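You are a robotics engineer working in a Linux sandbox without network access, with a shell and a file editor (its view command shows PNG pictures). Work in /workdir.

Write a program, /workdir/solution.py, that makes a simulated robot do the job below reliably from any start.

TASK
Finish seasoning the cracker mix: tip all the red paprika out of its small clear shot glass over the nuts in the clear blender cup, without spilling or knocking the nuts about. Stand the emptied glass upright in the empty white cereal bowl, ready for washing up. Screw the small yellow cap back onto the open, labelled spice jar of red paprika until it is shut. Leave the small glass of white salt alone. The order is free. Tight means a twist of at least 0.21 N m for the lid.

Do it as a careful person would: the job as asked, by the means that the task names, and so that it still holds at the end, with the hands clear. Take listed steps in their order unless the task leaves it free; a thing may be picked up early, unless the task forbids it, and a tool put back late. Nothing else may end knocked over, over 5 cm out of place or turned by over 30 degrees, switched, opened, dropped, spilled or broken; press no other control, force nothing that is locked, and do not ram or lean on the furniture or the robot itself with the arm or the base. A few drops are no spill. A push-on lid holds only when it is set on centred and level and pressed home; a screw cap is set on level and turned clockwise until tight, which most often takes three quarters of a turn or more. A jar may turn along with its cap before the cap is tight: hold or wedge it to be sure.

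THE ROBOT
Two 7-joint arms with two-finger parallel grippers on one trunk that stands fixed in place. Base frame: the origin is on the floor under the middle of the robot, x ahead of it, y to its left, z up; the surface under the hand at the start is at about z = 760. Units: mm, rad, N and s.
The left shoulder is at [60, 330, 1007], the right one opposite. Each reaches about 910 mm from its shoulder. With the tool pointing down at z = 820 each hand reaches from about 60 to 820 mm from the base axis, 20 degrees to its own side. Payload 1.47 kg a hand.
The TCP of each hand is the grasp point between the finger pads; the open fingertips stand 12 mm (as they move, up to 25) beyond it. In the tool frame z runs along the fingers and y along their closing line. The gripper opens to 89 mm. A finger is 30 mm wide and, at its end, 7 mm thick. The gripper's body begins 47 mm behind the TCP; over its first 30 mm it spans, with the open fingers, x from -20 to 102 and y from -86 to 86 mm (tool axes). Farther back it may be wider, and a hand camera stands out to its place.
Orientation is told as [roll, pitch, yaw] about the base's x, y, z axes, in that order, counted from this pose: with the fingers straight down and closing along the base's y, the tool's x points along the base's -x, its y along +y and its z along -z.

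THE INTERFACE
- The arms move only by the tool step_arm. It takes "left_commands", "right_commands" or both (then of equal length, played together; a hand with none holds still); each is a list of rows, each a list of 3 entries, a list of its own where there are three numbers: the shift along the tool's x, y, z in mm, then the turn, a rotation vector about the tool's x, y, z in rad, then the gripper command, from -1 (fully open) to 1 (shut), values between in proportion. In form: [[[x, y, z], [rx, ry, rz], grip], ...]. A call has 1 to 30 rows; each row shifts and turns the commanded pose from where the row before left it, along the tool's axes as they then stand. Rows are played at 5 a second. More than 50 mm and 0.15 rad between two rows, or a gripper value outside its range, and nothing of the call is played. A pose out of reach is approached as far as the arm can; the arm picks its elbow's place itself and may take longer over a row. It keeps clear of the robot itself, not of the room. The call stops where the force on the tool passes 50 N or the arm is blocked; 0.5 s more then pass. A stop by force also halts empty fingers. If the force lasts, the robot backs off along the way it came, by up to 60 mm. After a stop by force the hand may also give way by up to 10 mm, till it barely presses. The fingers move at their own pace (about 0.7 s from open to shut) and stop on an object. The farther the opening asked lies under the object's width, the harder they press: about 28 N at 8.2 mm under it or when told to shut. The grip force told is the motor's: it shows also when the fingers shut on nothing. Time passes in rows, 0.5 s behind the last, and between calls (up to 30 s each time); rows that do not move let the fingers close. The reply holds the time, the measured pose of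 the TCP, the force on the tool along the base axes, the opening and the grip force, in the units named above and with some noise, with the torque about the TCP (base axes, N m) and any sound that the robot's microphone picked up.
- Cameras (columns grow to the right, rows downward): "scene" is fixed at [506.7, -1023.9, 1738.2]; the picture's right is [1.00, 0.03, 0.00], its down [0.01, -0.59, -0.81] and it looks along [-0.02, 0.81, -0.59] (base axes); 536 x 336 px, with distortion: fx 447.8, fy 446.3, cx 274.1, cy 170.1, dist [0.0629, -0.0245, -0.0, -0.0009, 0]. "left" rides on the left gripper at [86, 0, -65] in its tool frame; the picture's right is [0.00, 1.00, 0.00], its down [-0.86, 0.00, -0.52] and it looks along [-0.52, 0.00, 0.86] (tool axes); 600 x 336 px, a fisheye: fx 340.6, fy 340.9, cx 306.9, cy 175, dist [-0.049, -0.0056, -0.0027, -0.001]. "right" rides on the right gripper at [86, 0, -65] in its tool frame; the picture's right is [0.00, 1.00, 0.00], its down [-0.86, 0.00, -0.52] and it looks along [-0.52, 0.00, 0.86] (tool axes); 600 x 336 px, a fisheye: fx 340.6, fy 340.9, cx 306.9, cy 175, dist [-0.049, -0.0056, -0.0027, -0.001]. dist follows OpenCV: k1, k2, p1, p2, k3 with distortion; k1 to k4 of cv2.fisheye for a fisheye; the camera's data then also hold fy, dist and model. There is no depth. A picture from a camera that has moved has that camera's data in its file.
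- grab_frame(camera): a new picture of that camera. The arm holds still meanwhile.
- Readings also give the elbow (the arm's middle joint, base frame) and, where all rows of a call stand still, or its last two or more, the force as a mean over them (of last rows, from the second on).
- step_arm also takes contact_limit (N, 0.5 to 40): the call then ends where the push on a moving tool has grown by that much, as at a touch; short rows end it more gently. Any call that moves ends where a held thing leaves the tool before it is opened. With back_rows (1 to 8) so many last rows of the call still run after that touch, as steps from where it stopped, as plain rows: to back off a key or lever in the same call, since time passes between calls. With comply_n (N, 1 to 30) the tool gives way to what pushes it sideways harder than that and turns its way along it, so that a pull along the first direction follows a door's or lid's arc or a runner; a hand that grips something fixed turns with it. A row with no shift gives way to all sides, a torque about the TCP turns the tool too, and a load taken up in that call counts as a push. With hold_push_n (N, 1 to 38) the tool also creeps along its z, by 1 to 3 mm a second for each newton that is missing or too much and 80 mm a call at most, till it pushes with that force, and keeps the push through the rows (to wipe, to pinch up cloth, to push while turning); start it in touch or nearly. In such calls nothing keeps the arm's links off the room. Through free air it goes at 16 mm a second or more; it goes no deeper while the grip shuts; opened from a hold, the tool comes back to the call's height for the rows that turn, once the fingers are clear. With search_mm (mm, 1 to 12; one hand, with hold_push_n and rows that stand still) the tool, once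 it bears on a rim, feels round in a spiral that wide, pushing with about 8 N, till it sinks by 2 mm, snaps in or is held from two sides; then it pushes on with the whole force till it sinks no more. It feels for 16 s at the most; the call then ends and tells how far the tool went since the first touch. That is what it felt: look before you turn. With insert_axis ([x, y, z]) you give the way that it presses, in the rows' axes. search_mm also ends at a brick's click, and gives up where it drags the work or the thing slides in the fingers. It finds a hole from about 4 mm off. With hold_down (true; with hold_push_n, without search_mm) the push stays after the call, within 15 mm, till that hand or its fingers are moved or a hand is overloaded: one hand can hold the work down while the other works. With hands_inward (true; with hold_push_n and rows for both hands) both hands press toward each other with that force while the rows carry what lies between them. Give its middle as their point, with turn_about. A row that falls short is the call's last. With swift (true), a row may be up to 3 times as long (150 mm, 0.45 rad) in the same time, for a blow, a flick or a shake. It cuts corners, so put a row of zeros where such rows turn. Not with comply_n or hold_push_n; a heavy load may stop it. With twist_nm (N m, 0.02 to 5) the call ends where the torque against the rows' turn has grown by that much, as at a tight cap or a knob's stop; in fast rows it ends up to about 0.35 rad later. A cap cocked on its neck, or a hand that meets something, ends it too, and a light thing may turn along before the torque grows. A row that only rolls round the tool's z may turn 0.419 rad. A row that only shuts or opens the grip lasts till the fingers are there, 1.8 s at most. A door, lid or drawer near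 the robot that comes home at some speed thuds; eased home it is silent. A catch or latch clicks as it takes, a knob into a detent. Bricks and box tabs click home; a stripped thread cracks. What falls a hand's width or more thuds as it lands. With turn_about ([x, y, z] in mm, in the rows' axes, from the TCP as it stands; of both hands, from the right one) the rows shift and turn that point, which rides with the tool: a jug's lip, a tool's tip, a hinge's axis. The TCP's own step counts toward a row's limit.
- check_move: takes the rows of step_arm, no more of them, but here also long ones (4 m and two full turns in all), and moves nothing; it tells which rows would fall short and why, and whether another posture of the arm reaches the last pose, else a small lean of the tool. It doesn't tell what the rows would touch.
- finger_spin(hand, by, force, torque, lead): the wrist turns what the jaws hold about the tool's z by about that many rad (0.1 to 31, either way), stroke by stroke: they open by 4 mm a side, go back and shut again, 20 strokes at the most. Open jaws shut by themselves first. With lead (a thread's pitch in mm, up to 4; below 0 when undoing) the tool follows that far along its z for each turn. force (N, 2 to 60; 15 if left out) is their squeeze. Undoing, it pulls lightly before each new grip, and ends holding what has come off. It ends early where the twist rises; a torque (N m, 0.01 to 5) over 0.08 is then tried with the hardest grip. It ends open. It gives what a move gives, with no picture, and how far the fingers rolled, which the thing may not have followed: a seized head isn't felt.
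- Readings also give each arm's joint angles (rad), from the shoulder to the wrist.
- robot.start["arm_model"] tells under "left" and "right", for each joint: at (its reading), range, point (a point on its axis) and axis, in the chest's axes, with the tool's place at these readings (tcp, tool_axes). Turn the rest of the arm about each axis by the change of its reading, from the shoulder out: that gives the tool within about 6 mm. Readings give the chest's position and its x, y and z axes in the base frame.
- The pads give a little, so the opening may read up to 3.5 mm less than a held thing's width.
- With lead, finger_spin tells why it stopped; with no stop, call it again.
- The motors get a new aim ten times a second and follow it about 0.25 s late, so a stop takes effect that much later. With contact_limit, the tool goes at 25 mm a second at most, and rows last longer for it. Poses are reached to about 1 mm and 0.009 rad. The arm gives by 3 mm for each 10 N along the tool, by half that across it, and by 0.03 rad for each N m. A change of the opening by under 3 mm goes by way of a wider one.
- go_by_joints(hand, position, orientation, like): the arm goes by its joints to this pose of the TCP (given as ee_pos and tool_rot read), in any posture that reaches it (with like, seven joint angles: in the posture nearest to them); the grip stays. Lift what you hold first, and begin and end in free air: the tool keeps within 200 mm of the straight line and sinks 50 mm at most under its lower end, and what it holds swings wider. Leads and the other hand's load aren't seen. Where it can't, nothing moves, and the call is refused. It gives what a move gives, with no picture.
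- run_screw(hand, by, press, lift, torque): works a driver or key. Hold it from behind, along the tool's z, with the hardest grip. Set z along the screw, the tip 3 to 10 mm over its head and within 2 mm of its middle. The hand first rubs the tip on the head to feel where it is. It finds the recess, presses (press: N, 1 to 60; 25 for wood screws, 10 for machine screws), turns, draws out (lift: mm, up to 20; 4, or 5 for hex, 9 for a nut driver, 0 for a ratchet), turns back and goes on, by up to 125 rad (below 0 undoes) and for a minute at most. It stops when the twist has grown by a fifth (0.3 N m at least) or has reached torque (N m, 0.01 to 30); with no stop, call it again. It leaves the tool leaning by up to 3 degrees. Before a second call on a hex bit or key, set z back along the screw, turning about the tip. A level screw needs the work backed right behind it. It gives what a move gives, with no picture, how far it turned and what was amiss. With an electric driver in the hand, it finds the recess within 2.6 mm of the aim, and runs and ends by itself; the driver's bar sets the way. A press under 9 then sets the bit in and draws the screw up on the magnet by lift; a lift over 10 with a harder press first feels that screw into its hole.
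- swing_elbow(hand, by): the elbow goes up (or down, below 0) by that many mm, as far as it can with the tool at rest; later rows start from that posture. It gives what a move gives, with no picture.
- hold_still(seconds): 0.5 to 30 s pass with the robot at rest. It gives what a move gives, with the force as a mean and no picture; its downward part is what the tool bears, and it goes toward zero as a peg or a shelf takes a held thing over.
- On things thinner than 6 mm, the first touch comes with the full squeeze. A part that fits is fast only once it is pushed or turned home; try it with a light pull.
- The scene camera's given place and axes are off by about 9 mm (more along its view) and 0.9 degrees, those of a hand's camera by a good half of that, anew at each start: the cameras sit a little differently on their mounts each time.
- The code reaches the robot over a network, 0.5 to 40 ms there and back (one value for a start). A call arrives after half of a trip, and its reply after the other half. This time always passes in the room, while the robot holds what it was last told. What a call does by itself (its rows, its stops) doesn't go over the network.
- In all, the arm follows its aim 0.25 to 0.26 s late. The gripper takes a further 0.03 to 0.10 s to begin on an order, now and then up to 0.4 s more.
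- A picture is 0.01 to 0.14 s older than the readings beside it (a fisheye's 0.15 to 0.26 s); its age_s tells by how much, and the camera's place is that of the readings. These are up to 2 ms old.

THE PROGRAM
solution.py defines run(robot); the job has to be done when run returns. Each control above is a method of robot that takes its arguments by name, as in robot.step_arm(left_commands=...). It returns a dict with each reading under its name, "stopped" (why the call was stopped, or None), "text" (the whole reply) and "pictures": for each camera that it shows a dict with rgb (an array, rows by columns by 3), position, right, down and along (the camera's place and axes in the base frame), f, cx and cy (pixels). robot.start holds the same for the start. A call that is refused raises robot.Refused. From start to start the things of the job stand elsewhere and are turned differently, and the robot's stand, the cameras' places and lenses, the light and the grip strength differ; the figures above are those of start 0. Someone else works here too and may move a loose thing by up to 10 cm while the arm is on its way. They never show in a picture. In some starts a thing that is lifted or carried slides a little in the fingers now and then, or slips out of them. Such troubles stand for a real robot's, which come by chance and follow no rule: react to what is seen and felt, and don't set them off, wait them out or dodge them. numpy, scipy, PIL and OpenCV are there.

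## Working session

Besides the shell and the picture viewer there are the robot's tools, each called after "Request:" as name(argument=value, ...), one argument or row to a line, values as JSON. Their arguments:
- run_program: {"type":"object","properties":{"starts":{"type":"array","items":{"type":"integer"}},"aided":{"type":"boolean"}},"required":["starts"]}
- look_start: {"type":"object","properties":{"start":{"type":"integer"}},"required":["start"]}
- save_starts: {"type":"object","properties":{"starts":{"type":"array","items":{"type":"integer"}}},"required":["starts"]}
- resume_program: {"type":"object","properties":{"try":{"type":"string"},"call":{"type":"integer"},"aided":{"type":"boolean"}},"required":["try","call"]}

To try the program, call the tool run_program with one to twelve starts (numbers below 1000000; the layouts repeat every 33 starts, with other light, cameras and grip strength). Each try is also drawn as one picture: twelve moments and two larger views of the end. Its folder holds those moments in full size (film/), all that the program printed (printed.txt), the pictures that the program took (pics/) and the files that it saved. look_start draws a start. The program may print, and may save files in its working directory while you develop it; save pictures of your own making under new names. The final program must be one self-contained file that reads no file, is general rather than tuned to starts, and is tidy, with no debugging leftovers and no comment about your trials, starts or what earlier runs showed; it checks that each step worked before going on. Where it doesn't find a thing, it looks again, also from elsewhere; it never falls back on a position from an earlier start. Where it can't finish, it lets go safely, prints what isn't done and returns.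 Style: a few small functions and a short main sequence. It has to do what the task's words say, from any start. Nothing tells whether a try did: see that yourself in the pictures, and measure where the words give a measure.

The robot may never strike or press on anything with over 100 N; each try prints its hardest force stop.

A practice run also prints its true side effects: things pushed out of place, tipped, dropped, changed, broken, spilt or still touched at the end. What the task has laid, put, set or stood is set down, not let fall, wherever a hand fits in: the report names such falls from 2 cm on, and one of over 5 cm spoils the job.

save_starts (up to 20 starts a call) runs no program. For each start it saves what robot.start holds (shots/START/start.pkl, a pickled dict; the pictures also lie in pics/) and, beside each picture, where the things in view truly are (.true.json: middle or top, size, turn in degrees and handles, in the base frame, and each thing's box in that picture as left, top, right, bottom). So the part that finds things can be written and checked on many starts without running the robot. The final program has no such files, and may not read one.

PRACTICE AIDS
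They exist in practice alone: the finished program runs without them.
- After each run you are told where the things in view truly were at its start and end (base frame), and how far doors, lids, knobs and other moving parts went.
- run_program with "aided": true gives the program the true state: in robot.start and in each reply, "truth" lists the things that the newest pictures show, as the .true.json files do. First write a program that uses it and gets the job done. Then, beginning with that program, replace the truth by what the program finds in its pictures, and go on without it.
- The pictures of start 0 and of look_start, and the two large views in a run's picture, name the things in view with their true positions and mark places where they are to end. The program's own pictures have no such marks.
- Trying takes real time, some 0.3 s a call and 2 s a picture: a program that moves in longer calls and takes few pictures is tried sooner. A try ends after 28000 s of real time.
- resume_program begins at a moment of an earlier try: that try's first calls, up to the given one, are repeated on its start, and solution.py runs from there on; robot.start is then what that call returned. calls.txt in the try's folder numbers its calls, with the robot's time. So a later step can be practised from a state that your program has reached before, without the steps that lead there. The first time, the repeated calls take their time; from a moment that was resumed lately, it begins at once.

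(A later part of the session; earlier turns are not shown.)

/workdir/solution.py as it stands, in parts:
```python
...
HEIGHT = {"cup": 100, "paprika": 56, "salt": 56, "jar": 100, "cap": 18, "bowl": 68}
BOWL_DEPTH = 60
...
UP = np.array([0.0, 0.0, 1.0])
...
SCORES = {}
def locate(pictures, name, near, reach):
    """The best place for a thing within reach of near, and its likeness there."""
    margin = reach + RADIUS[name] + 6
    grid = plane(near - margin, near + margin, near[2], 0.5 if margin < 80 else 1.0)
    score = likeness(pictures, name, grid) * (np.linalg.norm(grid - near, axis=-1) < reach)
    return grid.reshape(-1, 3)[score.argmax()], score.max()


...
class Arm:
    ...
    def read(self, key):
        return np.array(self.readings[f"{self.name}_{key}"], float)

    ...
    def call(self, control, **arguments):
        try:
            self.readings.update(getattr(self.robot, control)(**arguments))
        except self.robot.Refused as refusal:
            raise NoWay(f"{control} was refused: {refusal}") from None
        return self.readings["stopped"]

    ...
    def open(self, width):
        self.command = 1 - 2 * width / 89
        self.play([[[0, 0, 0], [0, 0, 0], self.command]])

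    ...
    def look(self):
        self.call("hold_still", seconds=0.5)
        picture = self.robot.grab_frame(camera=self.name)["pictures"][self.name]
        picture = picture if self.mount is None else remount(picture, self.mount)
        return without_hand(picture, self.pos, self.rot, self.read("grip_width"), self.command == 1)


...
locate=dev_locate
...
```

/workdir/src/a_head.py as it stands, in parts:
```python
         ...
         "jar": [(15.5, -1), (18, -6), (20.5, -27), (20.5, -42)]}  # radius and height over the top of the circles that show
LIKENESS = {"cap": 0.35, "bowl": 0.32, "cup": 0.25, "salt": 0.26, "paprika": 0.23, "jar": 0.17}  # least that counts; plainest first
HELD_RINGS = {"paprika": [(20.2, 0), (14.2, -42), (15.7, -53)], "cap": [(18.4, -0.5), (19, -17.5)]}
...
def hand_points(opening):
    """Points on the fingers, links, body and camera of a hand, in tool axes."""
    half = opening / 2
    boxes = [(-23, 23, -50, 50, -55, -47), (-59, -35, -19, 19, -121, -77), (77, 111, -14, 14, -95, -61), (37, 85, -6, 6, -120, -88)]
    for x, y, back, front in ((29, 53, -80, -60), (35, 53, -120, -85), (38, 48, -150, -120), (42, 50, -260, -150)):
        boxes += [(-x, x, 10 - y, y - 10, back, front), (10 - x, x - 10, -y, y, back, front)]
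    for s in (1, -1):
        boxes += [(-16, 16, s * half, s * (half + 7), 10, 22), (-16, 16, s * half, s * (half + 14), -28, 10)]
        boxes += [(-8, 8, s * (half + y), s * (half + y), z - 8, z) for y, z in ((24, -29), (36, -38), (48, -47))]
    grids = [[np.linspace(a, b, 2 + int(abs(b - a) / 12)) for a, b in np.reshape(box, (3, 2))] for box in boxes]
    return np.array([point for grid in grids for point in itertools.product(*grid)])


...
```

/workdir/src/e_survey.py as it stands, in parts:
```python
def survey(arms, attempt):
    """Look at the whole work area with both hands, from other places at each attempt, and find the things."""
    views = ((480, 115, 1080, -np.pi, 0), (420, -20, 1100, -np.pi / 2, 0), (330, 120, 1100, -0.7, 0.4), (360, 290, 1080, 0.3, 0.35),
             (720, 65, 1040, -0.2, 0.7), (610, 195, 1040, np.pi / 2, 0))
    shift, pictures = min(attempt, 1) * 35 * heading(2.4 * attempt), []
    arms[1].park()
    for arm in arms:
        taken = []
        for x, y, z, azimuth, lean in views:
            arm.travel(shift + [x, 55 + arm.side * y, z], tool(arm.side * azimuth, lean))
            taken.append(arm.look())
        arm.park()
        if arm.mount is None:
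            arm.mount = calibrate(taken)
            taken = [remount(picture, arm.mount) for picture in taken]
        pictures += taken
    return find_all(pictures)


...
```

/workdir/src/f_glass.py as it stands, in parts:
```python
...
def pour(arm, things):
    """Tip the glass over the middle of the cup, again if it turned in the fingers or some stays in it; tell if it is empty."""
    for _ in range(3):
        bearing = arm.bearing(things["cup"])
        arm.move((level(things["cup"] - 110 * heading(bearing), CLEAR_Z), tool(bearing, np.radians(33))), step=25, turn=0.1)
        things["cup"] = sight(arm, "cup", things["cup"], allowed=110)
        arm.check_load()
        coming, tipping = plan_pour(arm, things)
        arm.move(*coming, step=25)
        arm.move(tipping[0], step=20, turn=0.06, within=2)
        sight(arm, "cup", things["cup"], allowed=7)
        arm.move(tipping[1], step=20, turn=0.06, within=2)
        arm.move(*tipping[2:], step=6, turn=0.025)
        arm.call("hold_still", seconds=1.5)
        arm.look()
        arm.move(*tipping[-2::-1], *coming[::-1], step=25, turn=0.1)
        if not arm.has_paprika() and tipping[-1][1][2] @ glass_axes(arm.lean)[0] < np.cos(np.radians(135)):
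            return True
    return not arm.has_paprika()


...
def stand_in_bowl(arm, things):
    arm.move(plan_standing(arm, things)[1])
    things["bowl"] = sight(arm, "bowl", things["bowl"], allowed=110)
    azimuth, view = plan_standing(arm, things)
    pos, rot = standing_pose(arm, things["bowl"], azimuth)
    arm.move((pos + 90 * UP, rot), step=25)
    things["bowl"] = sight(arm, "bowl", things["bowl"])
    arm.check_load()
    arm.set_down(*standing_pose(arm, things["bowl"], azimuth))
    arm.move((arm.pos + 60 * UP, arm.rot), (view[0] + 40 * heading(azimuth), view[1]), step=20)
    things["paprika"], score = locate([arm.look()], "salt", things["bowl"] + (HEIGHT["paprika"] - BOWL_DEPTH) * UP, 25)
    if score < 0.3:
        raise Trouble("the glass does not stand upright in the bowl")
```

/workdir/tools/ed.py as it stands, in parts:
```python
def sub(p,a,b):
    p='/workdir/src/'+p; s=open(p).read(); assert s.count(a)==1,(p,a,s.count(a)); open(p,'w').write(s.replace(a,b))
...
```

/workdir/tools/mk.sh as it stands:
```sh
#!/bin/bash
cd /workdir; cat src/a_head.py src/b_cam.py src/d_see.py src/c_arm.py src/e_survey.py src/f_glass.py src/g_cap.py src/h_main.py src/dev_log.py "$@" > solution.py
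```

```bash
cd /workdir && ls runs | tail -40 | tr '\n' ' '; echo; ls runs/020_start136; cat runs/020_start136/full.txt | head -40; echo; sed -n 1,60p runs/020_start136/calls.txt | cut -c1-200 | tail -22
```

```text
015_start8 016_start11 016_start5 016_start8 017_start0 017_start14 017_start2 017_start20 017_start25 017_start9 018_start101 018_start109 018_start115 018_start99 019_start99 020_start132 020_start136 020_start144 020_start145 020_start147 020_start149 020_start150 020_start151 020_start153 020_start154 020_start155 020_start158 021_start136 022_start165 022_start166 022_start168 022_start169 022_start170 022_start171 022_start192 022_start193 022_start194 022_start195 022_start196 022_start197 
calls.txt
film
film.png
full.txt
log.pkl
pics
printed.txt
solution.py
[56] found {'cap': (0.74, [-0.5, -0.5, 0.0]), 'bowl': (0.67, [-1.5, 1.0, 0.0]), 'cup': (0.4, [4.0, -3.5, 0.0]), 'salt': (0.44, [-1.0, -0.5, 0.0]), 'paprika': (0.38, [-0.5, 0.0, 0.0]), 'jar': (0.32, [1.0, -1.0, 0.0])}
[80] #12 locate paprika ['sight', 'pick_glass'] score 0.38 shift 0.7 err [-1.   0.5]
[82] #13 locate paprika ['sight', 'pick_glass'] score 0.40 shift 0.0 err [-1.   0.5]
Trouble: the left arm was stopped: stopped in row 8 (left hand): the held thing left the tool; the commanded pose is now the measured one
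[89] at ['season:833', 'pick_glass:565', 'take:471', 'move:415'] ["left joints allow a turn about the tool's z of: [2.618, -4.538]", 'stopped in row 8 (left hand): the held thing left the tool; the commanded pose is now the measured one']
[89] [(array([829.7, 150.4, 936.9]), array(0.), array([-0.09,  0.81,  0.38,  1.34,  0.89,  0.38, -1.45])), (array([ 319.8, -539.8, 1080.3]), array(89.), array([-0.69, -0.49,  0.01,  2.18,  0.01,  1.45, -0.01]))] {'paprika': ([863.0, 159.0, 806.0], 84), 'cup': ([748.0, 51.0, 838.0], 0), 'bowl': ([389.0, -234.0, 794], 0), 'jar': ([487.0, 257.0, 810.0], 0), 'salt': ([669.0, 126.0, 816.0], 0), 'cap': ([520.0, -30.0, 769.0], 0)}
[144] missing {'paprika': 0.13}
[144] found {'cap': (0.73, [-0.5, -0.5, 0.0]), 'bowl': (0.68, [0.0, 2.5, 0.0]), 'cup': (0.41, [2.5, -3.5, 0.0]), 'salt': (0.47, [-1.0, 1.0, 0.0]), 'jar': (0.3, [1.0, -1.0, 0.0])}
Trouble: not found: paprika
[144] at [] []
[144] [(array([ 319.7,  539.9, 1079.8]), array(60.), array([-0.69, -0.49,  0.01,  2.18,  0.01,  1.45, -0.01])), (array([ 319.7, -540.3, 1079.9]), array(89.), array([-0.69, -0.49,  0.01,  2.18,  0.01,  1.45, -0.  ]))] {'paprika': ([864.0, 157.0, 805.0], 84), 'cup': ([748.0, 51.0, 838.0], 0), 'bowl': ([389.0, -234.0, 794.0], 0), 'jar': ([487.0, 257.0, 810.0], 0), 'salt': ([669.0, 126.0, 816.0], 0), 'cap': ([520.0, -30.0, 769.0], 0)}
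[208] missing {'paprika': 0.14}
[208] found {'cap': (0.75, [-0.5, -0.5, 0.0]), 'bowl': (0.67, [-1.5, 2.5, 0.0]), 'cup': (0.38, [4.0, -3.5, 0.0]), 'salt': (0.45, [0.5, 1.0, 0.0]), 'jar': (0.32, [1.0, 0.5, 0.0])}
Trouble: not found: paprika
[208] at [] []
[208] [(array([ 319.9,  539.8, 1080.1]), array(60.), array([-0.69, -0.49,  0.01,  2.18,  0.  ,  1.45, -0.  ])), (array([ 319.6, -539.7, 1080.4]), array(89.), array([-0.69, -0.49,  0.01,  2.18,  0.  ,  1.45, -0.01]))] {'paprika': ([864.0, 157.0, 805.0], 84), 'cup': ([748.0, 51.0, 838.0], 0), 'bowl': ([389.0, -234.0, 794.0], 0), 'jar': ([487.0, 257.0, 810.0], 0), 'salt': ([669.0, 126.0, 816.0], 0), 'cap': ([520.0, -30.0, 769.0], 0)}
[272] missing {'paprika': 0.16}
[272] found {'cap': (0.73, [-0.5, -0.5, 0.0]), 'bowl': (0.66, [-1.5, 1.0, 0.0]), 'cup': (0.39, [4.0, -3.5, 0.0]), 'salt': (0.47, [-1.0, -0.5, 0.0]), 'jar': (0.31, [1.0, -1.0, 0.0])}
Trouble: not found: paprika
[272] at [] []
[272] [(array([ 320.3,  539.9, 1080. ]), array(60.), array([-0.69, -0.48,  0.01,  2.17,  0.01,  1.45, -0.01])), (array([ 319.3, -540.3, 1079.6]), array(89.), array([-0.69, -0.48,  0.01,  2.18,  0.01,  1.45, -0.01]))] {'paprika': ([864.0, 157.0, 805.0], 84), 'cup': ([748.0, 51.0, 838.0], 0), 'bowl': ([389.0, -234.0, 794.0], 0), 'jar': ([487.0, 257.0, 810.0], 0), 'salt': ([669.0, 126.0, 816.0], 0), 'cap': ([520.0, -30.0, 769.0], 0)}
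[331] missing {'paprika': 0.14}
[331] found {'cap': (0.75, [-0.5, -0.5, 0.0]), 'bowl': (0.68, [0.0, 2.5, 0.0]), 'cup': (0.4, [1.0, -2.0, 0.0]), 'salt': (0.43, [0.5, 1.0, 0.0]), 'jar': (0.29, [1.0, 0.5, 0.0])}
[347] #62 locate cap ['sight', 'pick_cap'] score 0.58 shift 1.1 err [ 0.5 -1. ]
[350] #63 locate cap ['sight', 'pick_cap'] score 0.55 shift 0.0 err [ 0.5 -1. ]
[357] #64 held cap centre [ 0.22  0.   27.82] lean -1 true [-0.7   0.21 27.  ] tilt 1 tool 0
[367] holder right 10.0 [ 1.2  0.9 -0.   1.5 -1.9  1.1  2.5]
[368] #65 locate jar ['sight', 'hold_jar'] score 0.34 shift 2.1 err [-1.  0.]
[372] #66 locate jar ['sight', 'hold_jar'] score 0.28 shift 1.6 err [-2.5 -0.5]
[381] #67 locate jar ['sight', 'seat_cap'] score 0.24 shift 2.2 err [ 1. -1.]
[383] #68 held cap centre [-0.16  0.   27.57] lean -0 true [-0.73  0.39 27.1 ] tilt 1 tool 0
[388] touch [ 0.6  0.6 24.2] 5.633757194986288
[430] #69 held cap centre [ 0.    0.   18.17] lean 0 true [ 0.98 -0.11 16.2 ] tilt 0 tool 0
[430] turned 255.0 2.0333333333334167 0.0
[438] tighten -0.02 [0.   0.27 0.3  0.33] [ 0.   -0.02  0.3 ] [-0.03 -0.05 -0.33]
[448] #70 locate cap ['sight', 'close_jar'] score 0.51 shift 0.7 err [-1.5 -0.5]
Not done: tip the paprika over the nuts, stand the glass in the bowl

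39 53.5 s hold_still
40 53.5 s grab_frame
41 56.4 s go_by_joints
42 73.3 s step_arm
43 75.8 s go_by_joints
44 78.7 s step_arm
45 79.7 s hold_still
46 79.7 s grab_frame
47 81.2 s step_arm
48 82.2 s hold_still
49 82.2 s grab_frame
50 85.3 s step_arm
51 87.0 s step_arm
52 89.0 s step_arm
53 90.3 s step_arm
54 92.6 s step_arm
55 95.5 s go_by_joints
56 99.2 s go_by_joints
57 100.2 s hold_still
58 100.2 s grab_frame
59 102.8 s go_by_joints
60 103.8 s hold_still
```

View /workdir/runs/020_start136/film.png

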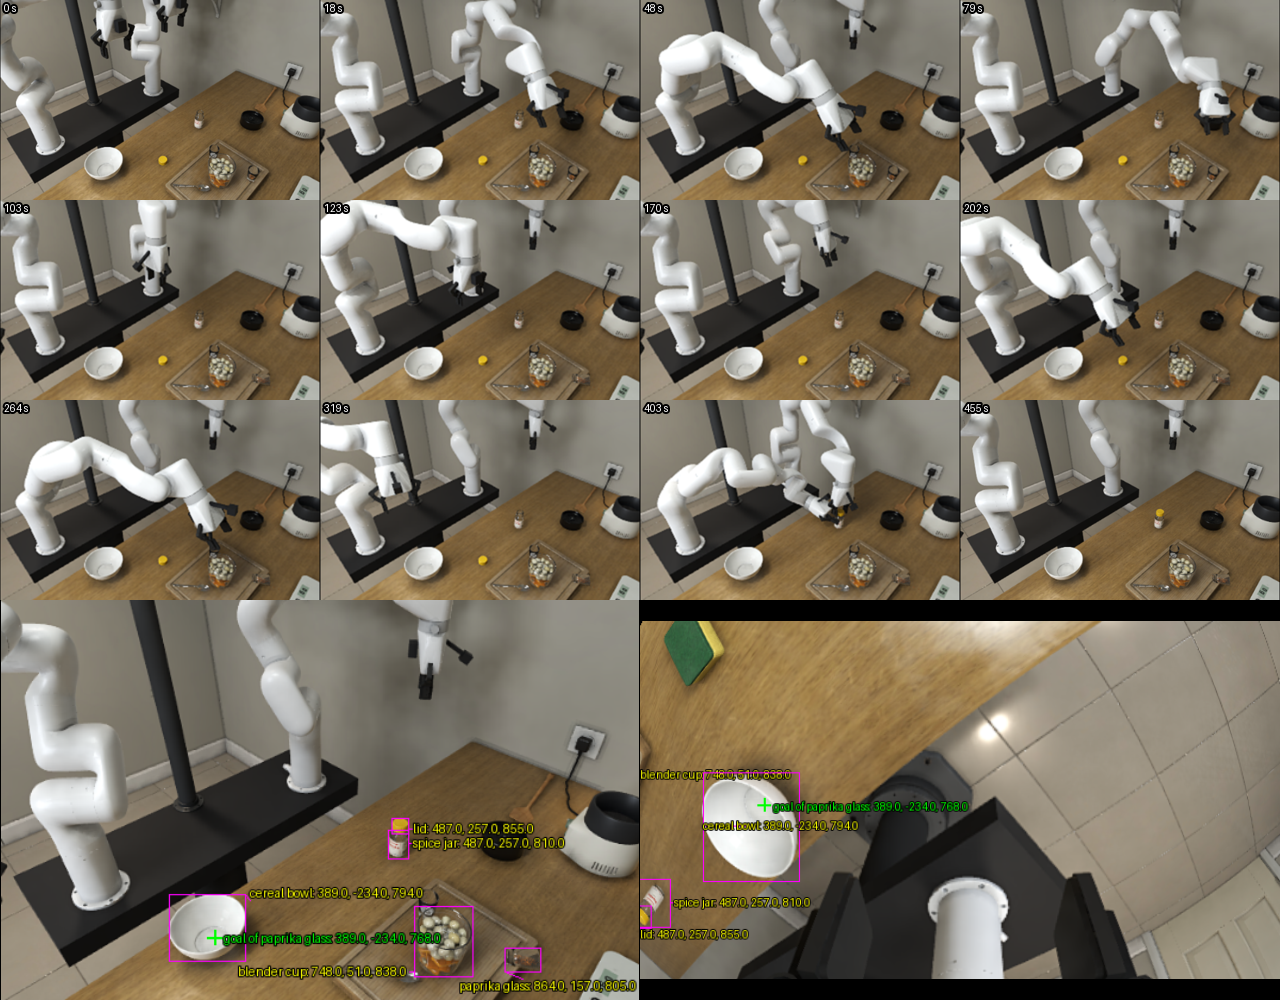

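```bash
cd /workdir && cat tools/ed.py && cat > tools/fin.py <<'EOF'
import re
parts=['a_head','b_cam','d_see','c_arm','e_survey','f_glass','g_cap','h_main']
out=[]
for p in parts:
    lines=[l for l in open(f'/workdir/src/{p}.py').read().split('\n') if not re.match(r'\s*(note\(|SCORES|dev_trouble)',l)]
    out.append('\n'.join(lines).strip('\n'))
open('/workdir/solution.py','w').write('\n\n\n'.join(out)+'\n')
EOF
python3 - <<'EOF'
import re
p='/workdir/src/f_glass.py'; s=open(p).read()
s=s.replace('''        arm.call("hold_still", seconds=1.5)
        arm.look()
''','''        arm.call("hold_still", seconds=2)
''')
s=s.replace('''    things["paprika"], score = locate([arm.look()], "salt", things["bowl"] + (HEIGHT["paprika"] - BOWL_DEPTH) * UP, 25)
''','''    standing = things["bowl"] + (HEIGHT["paprika"] - BOWL_DEPTH) * UP
    things["paprika"], score = locate([arm.look()], "salt", standing, 25)  # against the bowl the empty glass looks white
''')
open(p,'w').write(s)
EOF
python3 tools/fin.py && python3 -m pyflakes solution.py; grep -n "note\|SCORES\|dev_" solution.py; wc solution.py; awk '{ if (length($0)>130) print FILENAME": "FNR": "length($0) }' solution.py; cat tools/mock.py | head -60
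```

```text
def sub(p,a,b):
    p='/workdir/src/'+p; s=open(p).read(); assert s.count(a)==1,(p,a,s.count(a)); open(p,'w').write(s.replace(a,b))
def between(p,a,b,new):
    p='/workdir/src/'+p; s=open(p).read(); i=s.index(a); j=s.index(b,i) if b else len(s); open(p,'w').write(s[:i]+new+s[j:])
  846  5102 41213 solution.py
solution.py: 22: 132
solution.py: 67: 132
solution.py: 503: 132
"""dry run with a kinematic stand-in, to catch python errors"""
import sys,os; sys.path[:0]=['/workdir','/workdir/tools']
import solution as S, numpy as np, pickle
from scipy.spatial.transform import Rotation as Ro
from plans import layout
s=int(sys.argv[1]); _,TH=layout(s); start=pickle.load(open(f'/workdir/shots/{s}/start.pkl','rb')); os.chdir('/tmp')
class R:
    class Refused(Exception): pass
    def __init__(m):
        m.start=start; m.r={k:v for k,v in start.items() if k!='pictures'}; m.r.update(stopped=None,text='')
    def pose(m,h): return np.array(m.r[h+'_ee_pos'],float),Ro.from_euler('xyz',m.r[h+'_tool_rot']).as_matrix()@S.FINGERS_DOWN
    def set(m,h,p,R): m.r[h+'_ee_pos']=list(p); m.r[h+'_tool_rot']=list(Ro.from_matrix(R@S.FINGERS_DOWN).as_euler('xyz'))
    def step_arm(m,**k):
        m.r['stopped']=None; m.r['time_s']+=1
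        for h in('left','right'):
            rows=k.get(h+'_commands',[]); assert len(rows)<=30
            for i,(d,w,g) in enumerate(rows):
                assert np.linalg.norm(d)<=50 and np.linalg.norm(w)<=.15 and -1<=g<=1
                p,R=m.pose(h); m.set(h,p+R@d,R@Ro.from_rotvec(w).as_matrix()); m.r[h+'_grip_width']=max(40,(1-g)*44.5)
                if k.get('contact_limit',9)<5 and i>13: m.r['stopped']='touch'; break
                if abs(w[2]-.04)<1e-9: m.r[h+'_torque']=[0,0,m.r[h+'_torque'][2]+.2]
        return dict(m.r)
    def go_by_joints(m,hand,position,orientation,like=None): m.r[hand+'_ee_pos']=position; m.r[hand+'_tool_rot']=orientation; m.r['stopped']=None; return dict(m.r)
    def hold_still(m,seconds): m.r['stopped']=None; return dict(m.r)
    def check_move(m,**k): return dict(text='every row is in reach')
    def grab_frame(m,camera):
        p,R=m.pose(camera); q=dict(start['pictures'][camera],position=p+R@[86,0,-65],right=R[:,1],down=R@[-.857,0,-.515],along=R@[-.515,0,.857]); return dict(m.r,pictures={camera:q})
pre='_' if hasattr(S,'_locate') else ''
def wrap(name,f):
    o=getattr(S,pre+name if hasattr(S,pre+name) else name)
    def g(*a,**k):
        if name not in done: done.add(name); o(*a,**k)
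        return f(*a,**k)
    setattr(S,pre+name if hasattr(S,pre+name) else name,g)
done={'calibrate','find_all'}
wrap('calibrate',lambda p:np.zeros(6)); wrap('find_all',lambda *p:dict(TH)); wrap('locate',lambda p,n,near,r:(near,1.)); RED=[0,1]; wrap('red_share',lambda *a:RED.pop())
wrap('fit' if pre else 'fit_held',lambda p,a,b,n,t,l:(t,l))
if pre: S.SCORES.update({n:1 for n in TH})
S.run(R())
python3.13: No module named pyflakes
```

```bash
cd /workdir && python3 - <<'EOF'
import sys; sys.path.insert(0,'tools')
from ed import sub
sub('a_head.py','''LIKENESS = {"cap": 0.35, "bowl": 0.32, "cup": 0.25, "salt": 0.26, "paprika": 0.23, "jar": 0.17}  # least that counts; plainest first''',
'''LIKENESS = {"cap": 0.35, "bowl": 0.32, "cup": 0.25, "salt": 0.26, "paprika": 0.23, "jar": 0.17}  # least score; plainest first''')
sub('a_head.py','''    boxes = [(-23, 23, -50, 50, -55, -47), (-59, -35, -19, 19, -121, -77), (77, 111, -14, 14, -95, -61), (37, 85, -6, 6, -120, -88)]''',
'''    boxes = [(-23, 23, -50, 50, -55, -47), (-59, -35, -19, 19, -121, -77),
             (77, 111, -14, 14, -95, -61), (37, 85, -6, 6, -120, -88)]''')
sub('e_survey.py','''    views = ((480, 115, 1080, -np.pi, 0), (420, -20, 1100, -np.pi / 2, 0), (330, 120, 1100, -0.7, 0.4), (360, 290, 1080, 0.3, 0.35),
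             (720, 65, 1040, -0.2, 0.7), (610, 195, 1040, np.pi / 2, 0))''',
'''    views = ((480, 115, 1080, -np.pi, 0), (420, -20, 1100, -np.pi / 2, 0), (330, 120, 1100, -0.7, 0.4),
             (360, 290, 1080, 0.3, 0.35), (720, 65, 1040, -0.2, 0.7), (610, 195, 1040, np.pi / 2, 0))''')
EOF
python3 tools/fin.py && python3 tools/mock.py 3 && python3 tools/mock.py 11
```

```text
Done
Done
```

Request:
run_program(
  starts=[200,201,202,203,204,205,206,207,208,209,210,211],
)

```text
start 200: the program ran to its end; ended at 279 s after 179 calls; force stops 0; side effects: none; picture: runs/023_start200/film.png
truly, at the start (base frame, mm): paprika glass middle [791.0, 97.0, 816.0], turned -114.0 degrees; blender cup middle [698.0, 51.0, 838.0], turned -90.0 degrees; bowl top [361.0, -394.0, 768.0], turned -33.0 degrees; spice jar middle [315.0, 142.0, 810.0], turned 162.0 degrees
truly, at the end (base frame, mm): paprika glass middle [363.0, -391.0, 796.0], turned -109.0 degrees; blender cup middle [698.0, 51.0, 838.0], turned -90.0 degrees; bowl top [361.0, -394.0, 768.0], turned -33.0 degrees; spice jar middle [315.0, 141.0, 810.0], turned 162.0 degrees; cereal bowl middle [361.0, -394.0, 794.0], turned -33.0 degrees; blender beater middle [610.0, 470.0, 788.0], turned to -0.0 degrees (shut 0.0, open 360.0); black blender lid middle [610.0, 470.0, 783.0], turned -70.0 degrees; wooden spatula middle [570.0, 740.0, 766.0], turned -82.0 degrees; sponge middle [575.0, -335.0, 776.0]
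truly, parts that move: blender beater turns from 0 (shut) to 360 (open) degrees: -0 at the start, -0 to -0 on the way, -0 at the end; pulse button slides from 0 (shut) to 3 (open) mm: -0 at the start, -0 to -0 on the way, -0 at the end; blender switch turns from 0 (shut) to 60 (open) degrees: 0 at the start, 0 to 0 on the way, 0 at the end
Done

start 201: the program ran to its end; ended at 281 s after 180 calls; force stops 0; side effects: none; picture: runs/023_start201/film.png
truly, at the start (base frame, mm): paprika glass middle [689.0, 152.0, 816.0], turned 9.0 degrees; blender cup middle [698.0, 51.0, 838.0], turned -90.0 degrees; bowl top [377.0, -360.0, 768.0], turned 19.0 degrees; spice jar middle [300.0, 71.0, 810.0], turned 60.0 degrees; lid middle [470.0, -30.0, 769.0], turned -90.0 degrees
truly, at the end (base frame, mm): paprika glass middle [378.0, -360.0, 796.0], turned 40.0 degrees; blender cup middle [698.0, 51.0, 838.0], turned -90.0 degrees; bowl top [377.0, -360.0, 768.0], turned 19.0 degrees; spice jar middle [300.0, 71.0, 810.0], turned 59.0 degrees; cereal bowl middle [377.0, -360.0, 794.0], turned 19.0 degrees; blender beater middle [610.0, 470.0, 788.0], turned to -0.0 degrees (shut 0.0, open 360.0); black blender lid middle [610.0, 470.0, 783.0], turned -70.0 degrees; wooden spatula middle [570.0, 740.0, 766.0], turned -82.0 degrees; sponge middle [575.0, -335.0, 776.0]
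truly, parts that move: blender beater turns from 0 (shut) to 360 (open) degrees: -0 at the start, -0 to -0 on the way, -0 at the end
Done

start 202: the program ran to its end; ended at 276 s after 179 calls; force stops 0; side effects: none; picture: runs/023_start202/film.png
truly, at the start (base frame, mm): paprika glass middle [835.0, 145.0, 816.0], turned -15.0 degrees; blender cup middle [748.0, 51.0, 838.0], turned -90.0 degrees; bowl top [389.0, -234.0, 768.0], turned -39.0 degrees; spice jar middle [487.0, 257.0, 810.0], turned 2.0 degrees; cereal bowl middle [389.0, -234.0, 794.0], turned -39.0 degrees
truly, at the end (base frame, mm): paprika glass middle [389.0, -231.0, 796.0], turned -35.0 degrees; blender cup middle [748.0, 51.0, 838.0], turned -90.0 degrees; bowl top [389.0, -234.0, 768.0], turned -39.0 degrees; spice jar middle [487.0, 256.0, 810.0], turned 1.0 degrees; lid middle [487.0, 256.0, 855.0], turned 85.0 degrees; cereal bowl middle [389.0, -234.0, 794.0], turned -39.0 degrees
truly, parts that move: blender beater turns from 0 (shut) to 360 (open) degrees: -0 at the start, -0 to -0 on the way, -0 at the end; pulse button slides from 0 (shut) to 3 (open) mm: -0 at the start, -0 to -0 on the way, -0 at the end; blender switch turns from 0 (shut) to 60 (open) degrees: 0 at the start, 0 to 0 on the way, 0 at the end
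Done

start 203: the program ran to its end; ended at 266 s after 171 calls; force stops 0; side effects: none; picture: runs/023_start203/film.png
truly, at the start (base frame, mm): paprika glass middle [759.0, -26.0, 816.0], turned -7.0 degrees; blender cup middle [698.0, 101.0, 838.0], turned -90.0 degrees; bowl top [386.0, -327.0, 768.0], turned -101.0 degrees; spice jar middle [300.0, 328.0, 810.0], turned -157.0 degrees; cereal bowl middle [386.0, -327.0, 794.0], turned -101.0 degrees
truly, at the end (base frame, mm): paprika glass middle [387.0, -326.0, 796.0], turned 47.0 degrees; blender cup middle [698.0, 101.0, 838.0], turned -90.0 degrees; bowl top [386.0, -327.0, 768.0], turned -101.0 degrees; spice jar middle [299.0, 328.0, 810.0], turned -157.0 degrees; lid middle [299.0, 328.0, 855.0], turned -173.0 degrees; cereal bowl middle [386.0, -327.0, 794.0], turned -101.0 degrees; blender beater middle [610.0, 520.0, 788.0], turned to -0.0 degrees (shut 0.0, open 360.0); black blender lid middle [610.0, 520.0, 783.0], turned -70.0 degrees
truly, parts that move: blender beater turns from 0 (shut) to 360 (open) degrees: -0 at the start, -0 to -0 on the way, -0 at the end; dehydrator heat dial turns from 0 (shut) to 300 (open) degrees: 0 at the start, 0 to 0 on the way, 0 at the end; blender switch turns from 0 (shut) to 60 (open) degrees: 0 at the start, 0 to 0 on the way, 0 at the end; pulse button slides from 0 (shut) to 3 (open) mm: -0 at the start, -0 to -0 on the way, -0 at the end
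Done

start 204: the program ran to its end; ended at 273 s after 173 calls; force stops 0; side effects: none; picture: runs/023_start204/film.png
truly, at the start (base frame, mm): paprika glass middle [848.0, 86.0, 788.0], turned 138.0 degrees; blender cup middle [698.0, 51.0, 838.0], turned -90.0 degrees; bowl top [336.0, -184.0, 768.0], turned -30.0 degrees; spice jar middle [409.0, 233.0, 810.0], turned 47.0 degrees; cereal bowl middle [336.0, -184.0, 794.0], turned -30.0 degrees; lid middle [470.0, -30.0, 769.0], turned -90.0 degrees; macadamia nut middle [670.0, 29.0, 861.0], turned 117.0 degrees; macadamia nut middle [668.0, 53.0, 867.0], turned 6.0 degrees; macadamia nut middle [674.0, 69.0, 865.0], turned 160.0 degrees; macadamia nut middle [682.0, 39.0, 859.0], turned 166.0 degrees
truly, at the end (base frame, mm): paprika glass middle [338.0, -180.0, 796.0], turned 145.0 degrees; blender cup middle [698.0, 51.0, 838.0], turned -90.0 degrees; bowl top [336.0, -184.0, 768.0], turned -30.0 degrees; spice jar middle [409.0, 234.0, 810.0], turned 46.0 degrees; lid middle [409.0, 234.0, 855.0], turned -171.0 degrees; blender beater middle [610.0, 470.0, 788.0], turned to -0.0 degrees (shut 0.0, open 360.0); black blender lid middle [610.0, 470.0, 783.0], turned -70.0 degrees; wooden spatula middle [570.0, 740.0, 766.0], turned -82.0 degrees; sponge middle [575.0, -335.0, 776.0]
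truly, parts that move: blender beater turns from 0 (shut) to 360 (open) degrees: -0 at the start, -0 to -0 on the way, -0 at the end; kitchen scale tare button slides from 0 (shut) to 2 (open) mm: -0 at the start, -0 to -0 on the way, -0 at the end; pulse button slides from 0 (shut) to 3 (open) mm: -0 at the start, -0 to -0 on the way, -0 at the end; blender switch turns from 0 (shut) to 60 (open) degrees: 0 at the start, 0 to 0 on the way, 0 at the end
Done

start 205: the program ran to its end; ended at 288 s after 181 calls; force stops 0; side effects: none; picture: runs/023_start205/film.png
truly, at the start (base frame, mm): paprika glass middle [717.0, -55.0, 816.0], turned 85.0 degrees; blender cup middle [648.0, 51.0, 838.0], turned -90.0 degrees; bowl top [393.0, -168.0, 768.0], turned 87.0 degrees; spice jar middle [421.0, 73.0, 810.0], turned -128.0 degrees; macadamia nut middle [618.0, 53.0, 867.0], turned 6.0 degrees; macadamia nut middle [620.0, 29.0, 861.0], turned 117.0 degrees; salt glass middle [569.0, 126.0, 816.0], turned -90.0 degrees; macadamia nut middle [632.0, 39.0, 859.0], turned 166.0 degrees; macadamia nut middle [641.0, 56.0, 860.0], turned 30.0 degrees; macadamia nut middle [653.0, 86.0, 864.0], turned 174.0 degrees; macadamia nut middle [638.0, 19.0, 862.0], turned 95.0 degrees; macadamia nut middle [654.0, 14.0, 871.0], turned 177.0 degrees; macadamia nut middle [658.0, 68.0, 861.0], turned 39.0 degrees; macadamia nut middle [652.0, 34.0, 862.0], turned 25.0 degrees; macadamia nut middle [671.0, 57.0, 868.0], turned -2.0 degrees; lid middle [420.0, -30.0, 769.0], turned -90.0 degrees
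truly, at the end (base frame, mm): paprika glass middle [394.0, -167.0, 796.0], turned 133.0 degrees; blender cup middle [648.0, 51.0, 838.0], turned -90.0 degrees; bowl top [393.0, -168.0, 768.0], turned 87.0 degrees; spice jar middle [421.0, 72.0, 810.0], turned -128.0 degrees; blender beater middle [560.0, 470.0, 788.0], turned to -0.0 degrees (shut 0.0, open 360.0); black blender lid middle [560.0, 470.0, 783.0], turned -70.0 degrees; wooden spatula middle [520.0, 740.0, 766.0], turned -82.0 degrees; sponge middle [525.0, -335.0, 776.0]; pulse button middle [667.0, 584.0, 804.0], slid to -0.0 (shut 0.0, open 3.0); blender switch middle [659.0, 628.0, 804.0], turned to 0.0 degrees (shut 0.0, open 60.0)
truly, parts that move: blender beater turns from 0 (shut) to 360 (open) degrees: -0 at the start, -0 to -0 on the way, -0 at the end; pulse button slides from 0 (shut) to 3 (open) mm: -0 at the start, -0 to -0 on the way, -0 at the end; blender switch turns from 0 (shut) to 60 (open) degrees: 0 at the start, 0 to 0 on the way, 0 at the end; dehydrator heat dial turns from 0 (shut) to 300 (open) degrees: 0 at the start, 0 to 0 on the way, 0 at the end
Done

start 206: the program ran to its end; ended at 574 s after 355 calls; force stops 0; side effects: none; picture: runs/023_start206/film.png
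truly, at the start (base frame, mm): paprika glass middle [895.0, -47.0, 788.0], turned 76.0 degrees; blender cup middle [748.0, 51.0, 838.0], turned -90.0 degrees; bowl top [407.0, -284.0, 768.0], turned -49.0 degrees; spice jar middle [466.0, 330.0, 810.0], turned 170.0 degrees; dehydrator timer dial middle [879.0, -628.0, 975.0], turned to 0.0 degrees (shut 0.0, open 300.0)
truly, at the end (base frame, mm): paprika glass middle [915.0, -39.0, 788.0], turned 70.0 degrees; blender cup middle [748.0, 51.0, 838.0], turned -90.0 degrees; bowl top [407.0, -284.0, 768.0], turned -49.0 degrees; spice jar middle [467.0, 331.0, 810.0], turned 168.0 degrees; lid middle [467.0, 331.0, 855.0], turned 165.0 degrees; cereal bowl middle [407.0, -284.0, 794.0], turned -49.0 degrees
truly, parts that move: dehydrator timer dial turns from 0 (shut) to 300 (open) degrees: 0 at the start, 0 to 0 on the way, 0 at the end; blender beater turns from 0 (shut) to 360 (open) degrees: -0 at the start, -0 to -0 on the way, -0 at the end; dehydrator heat dial turns from 0 (shut) to 300 (open) degrees: 0 at the start, 0 to 0 on the way, 0 at the end; pulse button slides from 0 (shut) to 3 (open) mm: -0 at the start, -0 to -0 on the way, -0 at the end; blender switch turns from 0 (shut) to 60 (open) degrees: 0 at the start, 0 to 0 on the way, 0 at the end
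Trouble: the glass cannot be tipped over the cup
Trouble: no hand can get at the paprika glass
Trouble: no hand can get at the paprika glass
Trouble: no hand can get at the paprika glass
Not done: tip the paprika over the nuts, stand the glass in the bowl

start 207: the program ran to its end; ended at 266 s after 175 calls; force stops 0; side effects: none; picture: runs/023_start207/film.png
truly, at the start (base frame, mm): paprika glass middle [755.0, 2.0, 816.0], turned 106.0 degrees; blender cup middle [698.0, 101.0, 838.0], turned -90.0 degrees; bowl top [396.0, -202.0, 768.0], turned -54.0 degrees; spice jar middle [306.0, -19.0, 810.0], turned 16.0 degrees; cereal bowl middle [396.0, -202.0, 794.0], turned -54.0 degrees
truly, at the end (base frame, mm): paprika glass middle [395.0, -201.0, 796.0], turned 112.0 degrees; blender cup middle [698.0, 101.0, 838.0], turned -90.0 degrees; bowl top [396.0, -202.0, 768.0], turned -54.0 degrees; spice jar middle [306.0, -19.0, 810.0], turned 15.0 degrees; blender beater middle [610.0, 520.0, 788.0], turned to -0.0 degrees (shut 0.0, open 360.0); black blender lid middle [610.0, 520.0, 783.0], turned -70.0 degrees
truly, parts that move: blender beater turns from 0 (shut) to 360 (open) degrees: -0 at the start, -0 to -0 on the way, -0 at the end; dehydrator heat dial turns from 0 (shut) to 300 (open) degrees: 0 at the start, 0 to 0 on the way, 0 at the end; dehydrator door turns from 0 (shut) to 125 (open) degrees: 0 at the start, 0 to 0 on the way, 0 at the end
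Done

start 208: the program ran to its end; ended at 278 s after 176 calls; force stops 0; side effects: none; picture: runs/023_start208/film.png
truly, at the start (base frame, mm): paprika glass middle [742.0, 191.0, 816.0], turned 156.0 degrees; blender cup middle [698.0, 101.0, 838.0], turned -90.0 degrees; bowl top [352.0, -255.0, 768.0], turned 14.0 degrees; spice jar middle [361.0, -20.0, 810.0], turned 63.0 degrees
truly, at the end (base frame, mm): paprika glass middle [352.0, -254.0, 796.0], turned -173.0 degrees; blender cup middle [698.0, 101.0, 838.0], turned -90.0 degrees; bowl top [352.0, -255.0, 768.0], turned 14.0 degrees; spice jar middle [361.0, -22.0, 810.0], turned 63.0 degrees; cereal bowl middle [352.0, -255.0, 794.0], turned 14.0 degrees; blender beater middle [610.0, 520.0, 788.0], turned to -0.0 degrees (shut 0.0, open 360.0); black blender lid middle [610.0, 520.0, 783.0], turned -70.0 degrees
truly, parts that move: blender beater turns from 0 (shut) to 360 (open) degrees: -0 at the start, -0 to -0 on the way, -0 at the end; dehydrator heat dial turns from 0 (shut) to 300 (open) degrees: 0 at the start, 0 to 0 on the way, 0 at the end; dehydrator door turns from 0 (shut) to 125 (open) degrees: 0 at the start, 0 to 0 on the way, 0 at the end
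Done

start 209: the program ran to its end; ended at 282 s after 183 calls; force stops 0; side effects: none; picture: runs/023_start209/film.png
truly, at the start (base frame, mm): paprika glass middle [719.0, 285.0, 816.0], turned 102.0 degrees; blender cup middle [648.0, 151.0, 838.0], turned -90.0 degrees; bowl top [315.0, -261.0, 768.0], turned 19.0 degrees; spice jar middle [257.0, 224.0, 810.0], turned -121.0 degrees; lid middle [420.0, 70.0, 769.0], turned -90.0 degrees; macadamia nut middle [638.0, 119.0, 862.0], turned 95.0 degrees; macadamia nut middle [654.0, 114.0, 871.0], turned 177.0 degrees; macadamia nut middle [652.0, 134.0, 862.0], turned 25.0 degrees; macadamia nut middle [641.0, 156.0, 860.0], turned 30.0 degrees; macadamia nut middle [674.0, 120.0, 870.0], turned 39.0 degrees; teaspoon middle [597.0, 47.0, 795.0], turned 36.0 degrees; macadamia nut middle [672.0, 140.0, 868.0], turned -2.0 degrees; macadamia nut middle [671.0, 157.0, 868.0], turned -2.0 degrees; macadamia nut middle [658.0, 168.0, 861.0], turned 39.0 degrees; cereal bowl middle [315.0, -261.0, 794.0], turned 19.0 degrees; sponge middle [525.0, -235.0, 776.0]
truly, at the end (base frame, mm): paprika glass middle [314.0, -254.0, 796.0], turned 61.0 degrees; blender cup middle [648.0, 151.0, 838.0], turned -90.0 degrees; bowl top [315.0, -261.0, 768.0], turned 19.0 degrees; spice jar middle [257.0, 225.0, 810.0], turned -122.0 degrees; salt glass middle [569.0, 226.0, 816.0], turned -90.0 degrees; lid middle [257.0, 225.0, 855.0], turned 103.0 degrees; macadamia nut middle [653.0, 186.0, 864.0], turned 174.0 degrees; macadamia nut middle [641.0, 156.0, 860.0], turned 29.0 degrees; macadamia nut middle [672.0, 181.0, 861.0], turned -33.0 degrees; macadamia nut middle [671.0, 157.0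, 868.0], turned -2.0 degrees; macadamia nut middle [653.0, 134.0, 862.0], turned 26.0 degrees; macadamia nut middle [672.0, 140.0, 868.0], turned -2.0 degrees; macadamia nut middle [674.0, 120.0, 870.0], turned 41.0 degrees; blender beater middle [560.0, 570.0, 788.0], turned to -0.0 degrees (shut 0.0, open 360.0); black blender lid middle [560.0, 570.0, 783.0], turned -70.0 degrees; bamboo chopping board middle [644.0, 159.0, 774.0], turned -90.0 degrees
truly, parts that move: blender beater turns from 0 (shut) to 360 (open) degrees: -0 at the start, -0 to -0 on the way, -0 at the end; dehydrator heat dial turns from 0 (shut) to 300 (open) degrees: 0 at the start, 0 to 0 on the way, 0 at the end; pulse button slides from 0 (shut) to 3 (open) mm: -0 at the start, -0 to -0 on the way, -0 at the end; blender switch turns from 0 (shut) to 60 (open) degrees: 0 at the start, 0 to 0 on the way, 0 at the end; blender drive turns from 0 (shut) to 360 (open) degrees: 0 at the start, 0 to 0 on the way, 0 at the end
Done

start 210: the program ran to its end; ended at 374 s after 219 calls; force stops 0; side effects: none; picture: runs/023_start210/film.png
truly, at the start (base frame, mm): paprika glass middle [797.0, 73.0, 788.0], turned 69.0 degrees; blender cup middle [648.0, 101.0, 838.0], turned -90.0 degrees; bowl top [355.0, -361.0, 768.0], turned -67.0 degrees; spice jar middle [452.0, 139.0, 810.0], turned -68.0 degrees
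truly, at the end (base frame, mm): paprika glass middle [354.0, -353.0, 796.0], turned 75.0 degrees; blender cup middle [648.0, 101.0, 838.0], turned -90.0 degrees; bowl top [355.0, -361.0, 768.0], turned -67.0 degrees; spice jar middle [452.0, 139.0, 810.0], turned -68.0 degrees; cereal bowl middle [355.0, -361.0, 794.0], turned -67.0 degrees; blender beater middle [560.0, 520.0, 788.0], turned to -0.0 degrees (shut 0.0, open 360.0); black blender lid middle [560.0, 520.0, 783.0], turned -70.0 degrees; wooden spatula middle [520.0, 790.0, 766.0], turned -82.0 degrees; sponge middle [525.0, -285.0, 776.0]
truly, parts that move: blender beater turns from 0 (shut) to 360 (open) degrees: -0 at the start, -0 to -0 on the way, -0 at the end; dehydrator heat dial turns from 0 (shut) to 300 (open) degrees: 0 at the start, 0 to 0 on the way, 0 at the end; dehydrator door turns from 0 (shut) to 125 (open) degrees: 0 at the start, 0 to 0 on the way, 0 at the end; pulse button slides from 0 (shut) to 3 (open) mm: -0 at the start, -0 to -0 on the way, -0 at the end; blender switch turns from 0 (shut) to 60 (open) degrees: 0 at the start, 0 to 0 on the way, 0 at the end
Not done: tip the paprika over the nuts

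start 211: the program ran to its end; ended at 278 s after 176 calls; force stops 0; side effects: none; picture: runs/023_start211/film.png
truly, at the start (base frame, mm): paprika glass middle [716.0, -51.0, 816.0], turned -23.0 degrees; blender cup middle [648.0, 51.0, 838.0], turned -90.0 degrees; bowl top [336.0, -430.0, 768.0], turned 123.0 degrees; spice jar middle [362.0, 190.0, 810.0], turned 115.0 degrees; macadamia nut middle [618.0, 53.0, 867.0], turned 6.0 degrees; salt glass middle [569.0, 126.0, 816.0], turned -90.0 degrees; macadamia nut middle [653.0, 86.0, 864.0], turned 174.0 degrees; macadamia nut middle [641.0, 56.0, 860.0], turned 30.0 degrees; macadamia nut middle [638.0, 18.0, 862.0], turned 95.0 degrees; macadamia nut middle [658.0, 67.0, 861.0], turned 39.0 degrees; lid middle [420.0, -30.0, 769.0], turned -90.0 degrees; macadamia nut middle [652.0, 34.0, 862.0], turned 25.0 degrees; macadamia nut middle [654.0, 14.0, 871.0], turned 177.0 degrees; macadamia nut middle [671.0, 57.0, 868.0], turned -2.0 degrees; macadamia nut middle [672.0, 81.0, 861.0], turned -33.0 degrees; macadamia nut middle [672.0, 40.0, 868.0], turned -2.0 degrees
truly, at the end (base frame, mm): paprika glass middle [341.0, -428.0, 796.0], turned -20.0 degrees; blender cup middle [648.0, 51.0, 838.0], turned -90.0 degrees; bowl top [336.0, -430.0, 768.0], turned 123.0 degrees; spice jar middle [361.0, 191.0, 810.0], turned 115.0 degrees; cereal bowl middle [336.0, -430.0, 794.0], turned 123.0 degrees; blender beater middle [560.0, 470.0, 788.0], turned to -0.0 degrees (shut 0.0, open 360.0); black blender lid middle [560.0, 470.0, 783.0], turned -70.0 degrees; lid middle [361.0, 191.0, 855.0], turned 90.0 degrees; wooden spatula middle [520.0, 740.0, 766.0], turned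 -82.0 degrees; sponge middle [525.0, -335.0, 776.0]; pulse button middle [667.0, 583.0, 804.0], slid to -0.0 (shut 0.0, open 3.0); blender switch middle [659.0, 627.0, 804.0], turned to 0.0 degrees (shut 0.0, open 60.0)
truly, parts that move: blender beater turns from 0 (shut) to 360 (open) degrees: -0 at the start, -0 to -0 on the way, -0 at the end; pulse button slides from 0 (shut) to 3 (open) mm: -0 at the start, -0 to -0 on the way, -0 at the end; blender switch turns from 0 (shut) to 60 (open) degrees: 0 at the start, 0 to 0 on the way, 0 at the end
Done
```

```bash
cd /workdir; ls runs/023_start206/pics | sed -n 1,200p | grep png | tr '\n' ' ' | cut -c1-1500; echo; sed -n 40,110p runs/023_start206/calls.txt | tr '\n' ';'; echo; echo; ls runs/023_start210/pics | grep png | tr '\n' ' '; cat tools/mont.py; cat tools/lg.py
```

```text
000_left.png 000_right.png 000_scene.png 005_left.png 008_left.png 012_left.png 015_left.png 019_left.png 024_left.png 029_right.png 032_right.png 036_right.png 039_right.png 043_right.png 048_right.png 056_right.png 060_right.png 069_right.png 073_right.png 075_right.png 081_right.png 093_right.png 097_right.png 099_right.png 105_right.png 116_right.png 119_right.png 122_right.png 137_left.png 140_left.png 143_left.png 146_left.png 150_left.png 154_left.png 159_right.png 162_right.png 165_right.png 168_right.png 172_right.png 176_right.png 181_left.png 184_left.png 187_left.png 190_left.png 193_left.png 198_left.png 202_right.png 206_right.png 209_right.png 212_right.png 215_right.png 219_right.png 224_left.png 228_left.png 231_left.png 234_left.png 237_left.png 241_left.png 246_right.png 249_right.png 252_right.png 255_right.png 258_right.png 263_right.png 268_left.png 271_left.png 274_left.png 277_left.png 280_left.png 284_left.png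 289_right.png 292_right.png 295_right.png 298_right.png 301_right.png 306_right.png 311_left.png 314_left.png 321_left.png 327_right.png 330_right.png 338_left.png 341_left.png 376_left.png 393_right.png 

40 53.1 s grab_frame;41 56.0 s go_by_joints;42 73.8 s step_arm;43 75.7 s go_by_joints;44 78.0 s step_arm;45 79.0 s hold_still;46 79.1 s grab_frame;47 80.6 s step_arm;48 81.4 s step_arm;49 82.4 s hold_still;50 82.5 s grab_frame;51 86.5 s step_arm;52 87.2 s step_arm;53 88.0 s step_arm;54 89.6 s step_arm;55 92.4 s step_arm;56 93.4 s hold_still;57 93.5 s grab_frame;58 96.8 s step_arm;59 97.8 s hold_still;60 97.8 s grab_frame;61 99.0 s hold_still;62 99.0 s grab_frame;63 99.6 s check_move;64 105.0 s step_arm;65 107.1 s step_arm;66 108.2 s hold_still;67 108.2 s grab_frame;68 109.5 s step_arm;69 110.3 s step_arm;70 116.8 s step_arm;71 121.0 s step_arm;72 123.5 s hold_still;73 130.1 s step_arm;74 134.2 s step_arm;75 135.2 s hold_still;76 135.3 s grab_frame;77 137.5 s step_arm;78 138.6 s hold_still;79 138.6 s grab_frame;80 139.7 s hold_still;81 139.8 s grab_frame;82 140.6 s check_move;83 145.9 s step_arm;84 148.6 s step_arm;85 149.7 s hold_still;86 149.7 s grab_frame;87 151.0 s step_arm;88 151.8 s step_arm;89 158.3 s step_arm;90 161.3 s step_arm;91 163.8 s hold_still;92 170.4 s step_arm;93 174.3 s step_arm;94 175.3 s hold_still;95 175.4 s grab_frame;96 177.7 s step_arm;97 178.8 s hold_still;98 178.8 s grab_frame;99 179.9 s hold_still;100 179.9 s grab_frame;101 184.4 s step_arm;102 186.3 s step_arm;103 187.1 s step_arm;104 187.8 s step_arm;105 193.0 s step_arm;106 193.9 s step_arm;107 197.2 s step_arm;108 200.0 s go_by_joints;109 202.3 s go_by_joints;110 205.9 s go_by_joints;

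000_left.png 000_right.png 000_scene.png 005_left.png 008_left.png 012_left.png 015_left.png 019_left.png 024_left.png 029_right.png 032_right.png 036_right.png 039_right.png 043_right.png 048_right.png 056_right.png 060_right.png 069_right.png 073_right.png 075_right.png 081_right.png 092_right.png 096_right.png 098_right.png 104_right.png 114_right.png 117_right.png 120_right.png 126_right.png 136_right.png 138_right.png 142_right.png 146_right.png 149_right.png 156_right.png 162_left.png 165_left.png 172_left.png 178_right.png 182_right.png 189_left.png 192_left.png 231_left.png 251_right.png import sys,cv2,numpy as np
def mont(files,out,cols=3,labels=None,scale=1):
    ims=[cv2.imread(f) if isinstance(f,str) else f for f in files]
    H=max(i.shape[0] for i in ims);W=max(i.shape[1] for i in ims)
    rows=(len(ims)+cols-1)//cols
    M=np.zeros((rows*H,cols*W,3),np.uint8)
    for k,i in enumerate(ims):
        y,x=k//cols*H,k%cols*W
        M[y:y+i.shape[0],x:x+i.shape[1]]=i
        if labels: cv2.putText(M,str(labels[k]),(x+4,y+16),0,0.55,(0,255,255),2)
    if scale!=1: M=cv2.resize(M,None,fx=scale,fy=scale,interpolation=cv2.INTER_CUBIC)
    cv2.imwrite(out,M)
if __name__=='__main__':
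    out=sys.argv[1]; cols=int(sys.argv[2]); mont(sys.argv[3:],out,cols,[f.split('/')[-1] for f in sys.argv[3:]])
import pickle,cv2,numpy as np,sys
def load(run):
    L=pickle.load(open(f'/workdir/runs/{run}/log.pkl','rb'))
    for e in L: e['pic']['rgb']=cv2.imdecode(e['pic']['rgb'],1)
    return L
if __name__=='__main__':
    sys.path.insert(0,'/workdir/tools'); from mont import mont
    L=load(sys.argv[1]); a=int(sys.argv[2]) if len(sys.argv)>2 else 0; b=int(sys.argv[3]) if len(sys.argv)>3 else 99
    for i,e in list(enumerate(L))[a:b]: print(i,e['time'],e['hand'],e['tag'][:2],e['pos'],{k:v['centre'] for k,v in e['truth'].items() if k in('bowl','paprika','cap')})
    mont([e['pic']['rgb'][...,::-1] for e in L[a:b]],'/workdir/view/a.png',3,[f"{i} {e['tag'][0]} {e['tag'][1]}" for i,e in list(enumerate(L))[a:b]])
```

```bash
cd /workdir/runs/023_start206/pics && python3 ../../../tools/mont.py /workdir/view/a.png 3 056_right.png 060_right.png 069_right.png 073_right.png 075_right.png 081_right.png 093_right.png 097_right.png 099_right.png 105_right.png 116_right.png 122_right.png; cd ../../023_start210/pics && python3 ../../../tools/mont.py /workdir/view/b.png 3 060_right.png 069_right.png 075_right.png 081_right.png 092_right.png 098_right.png 104_right.png 114_right.png 120_right.png 136_right.png 146_right.png 156_right.png
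```

```text
(no output)
```

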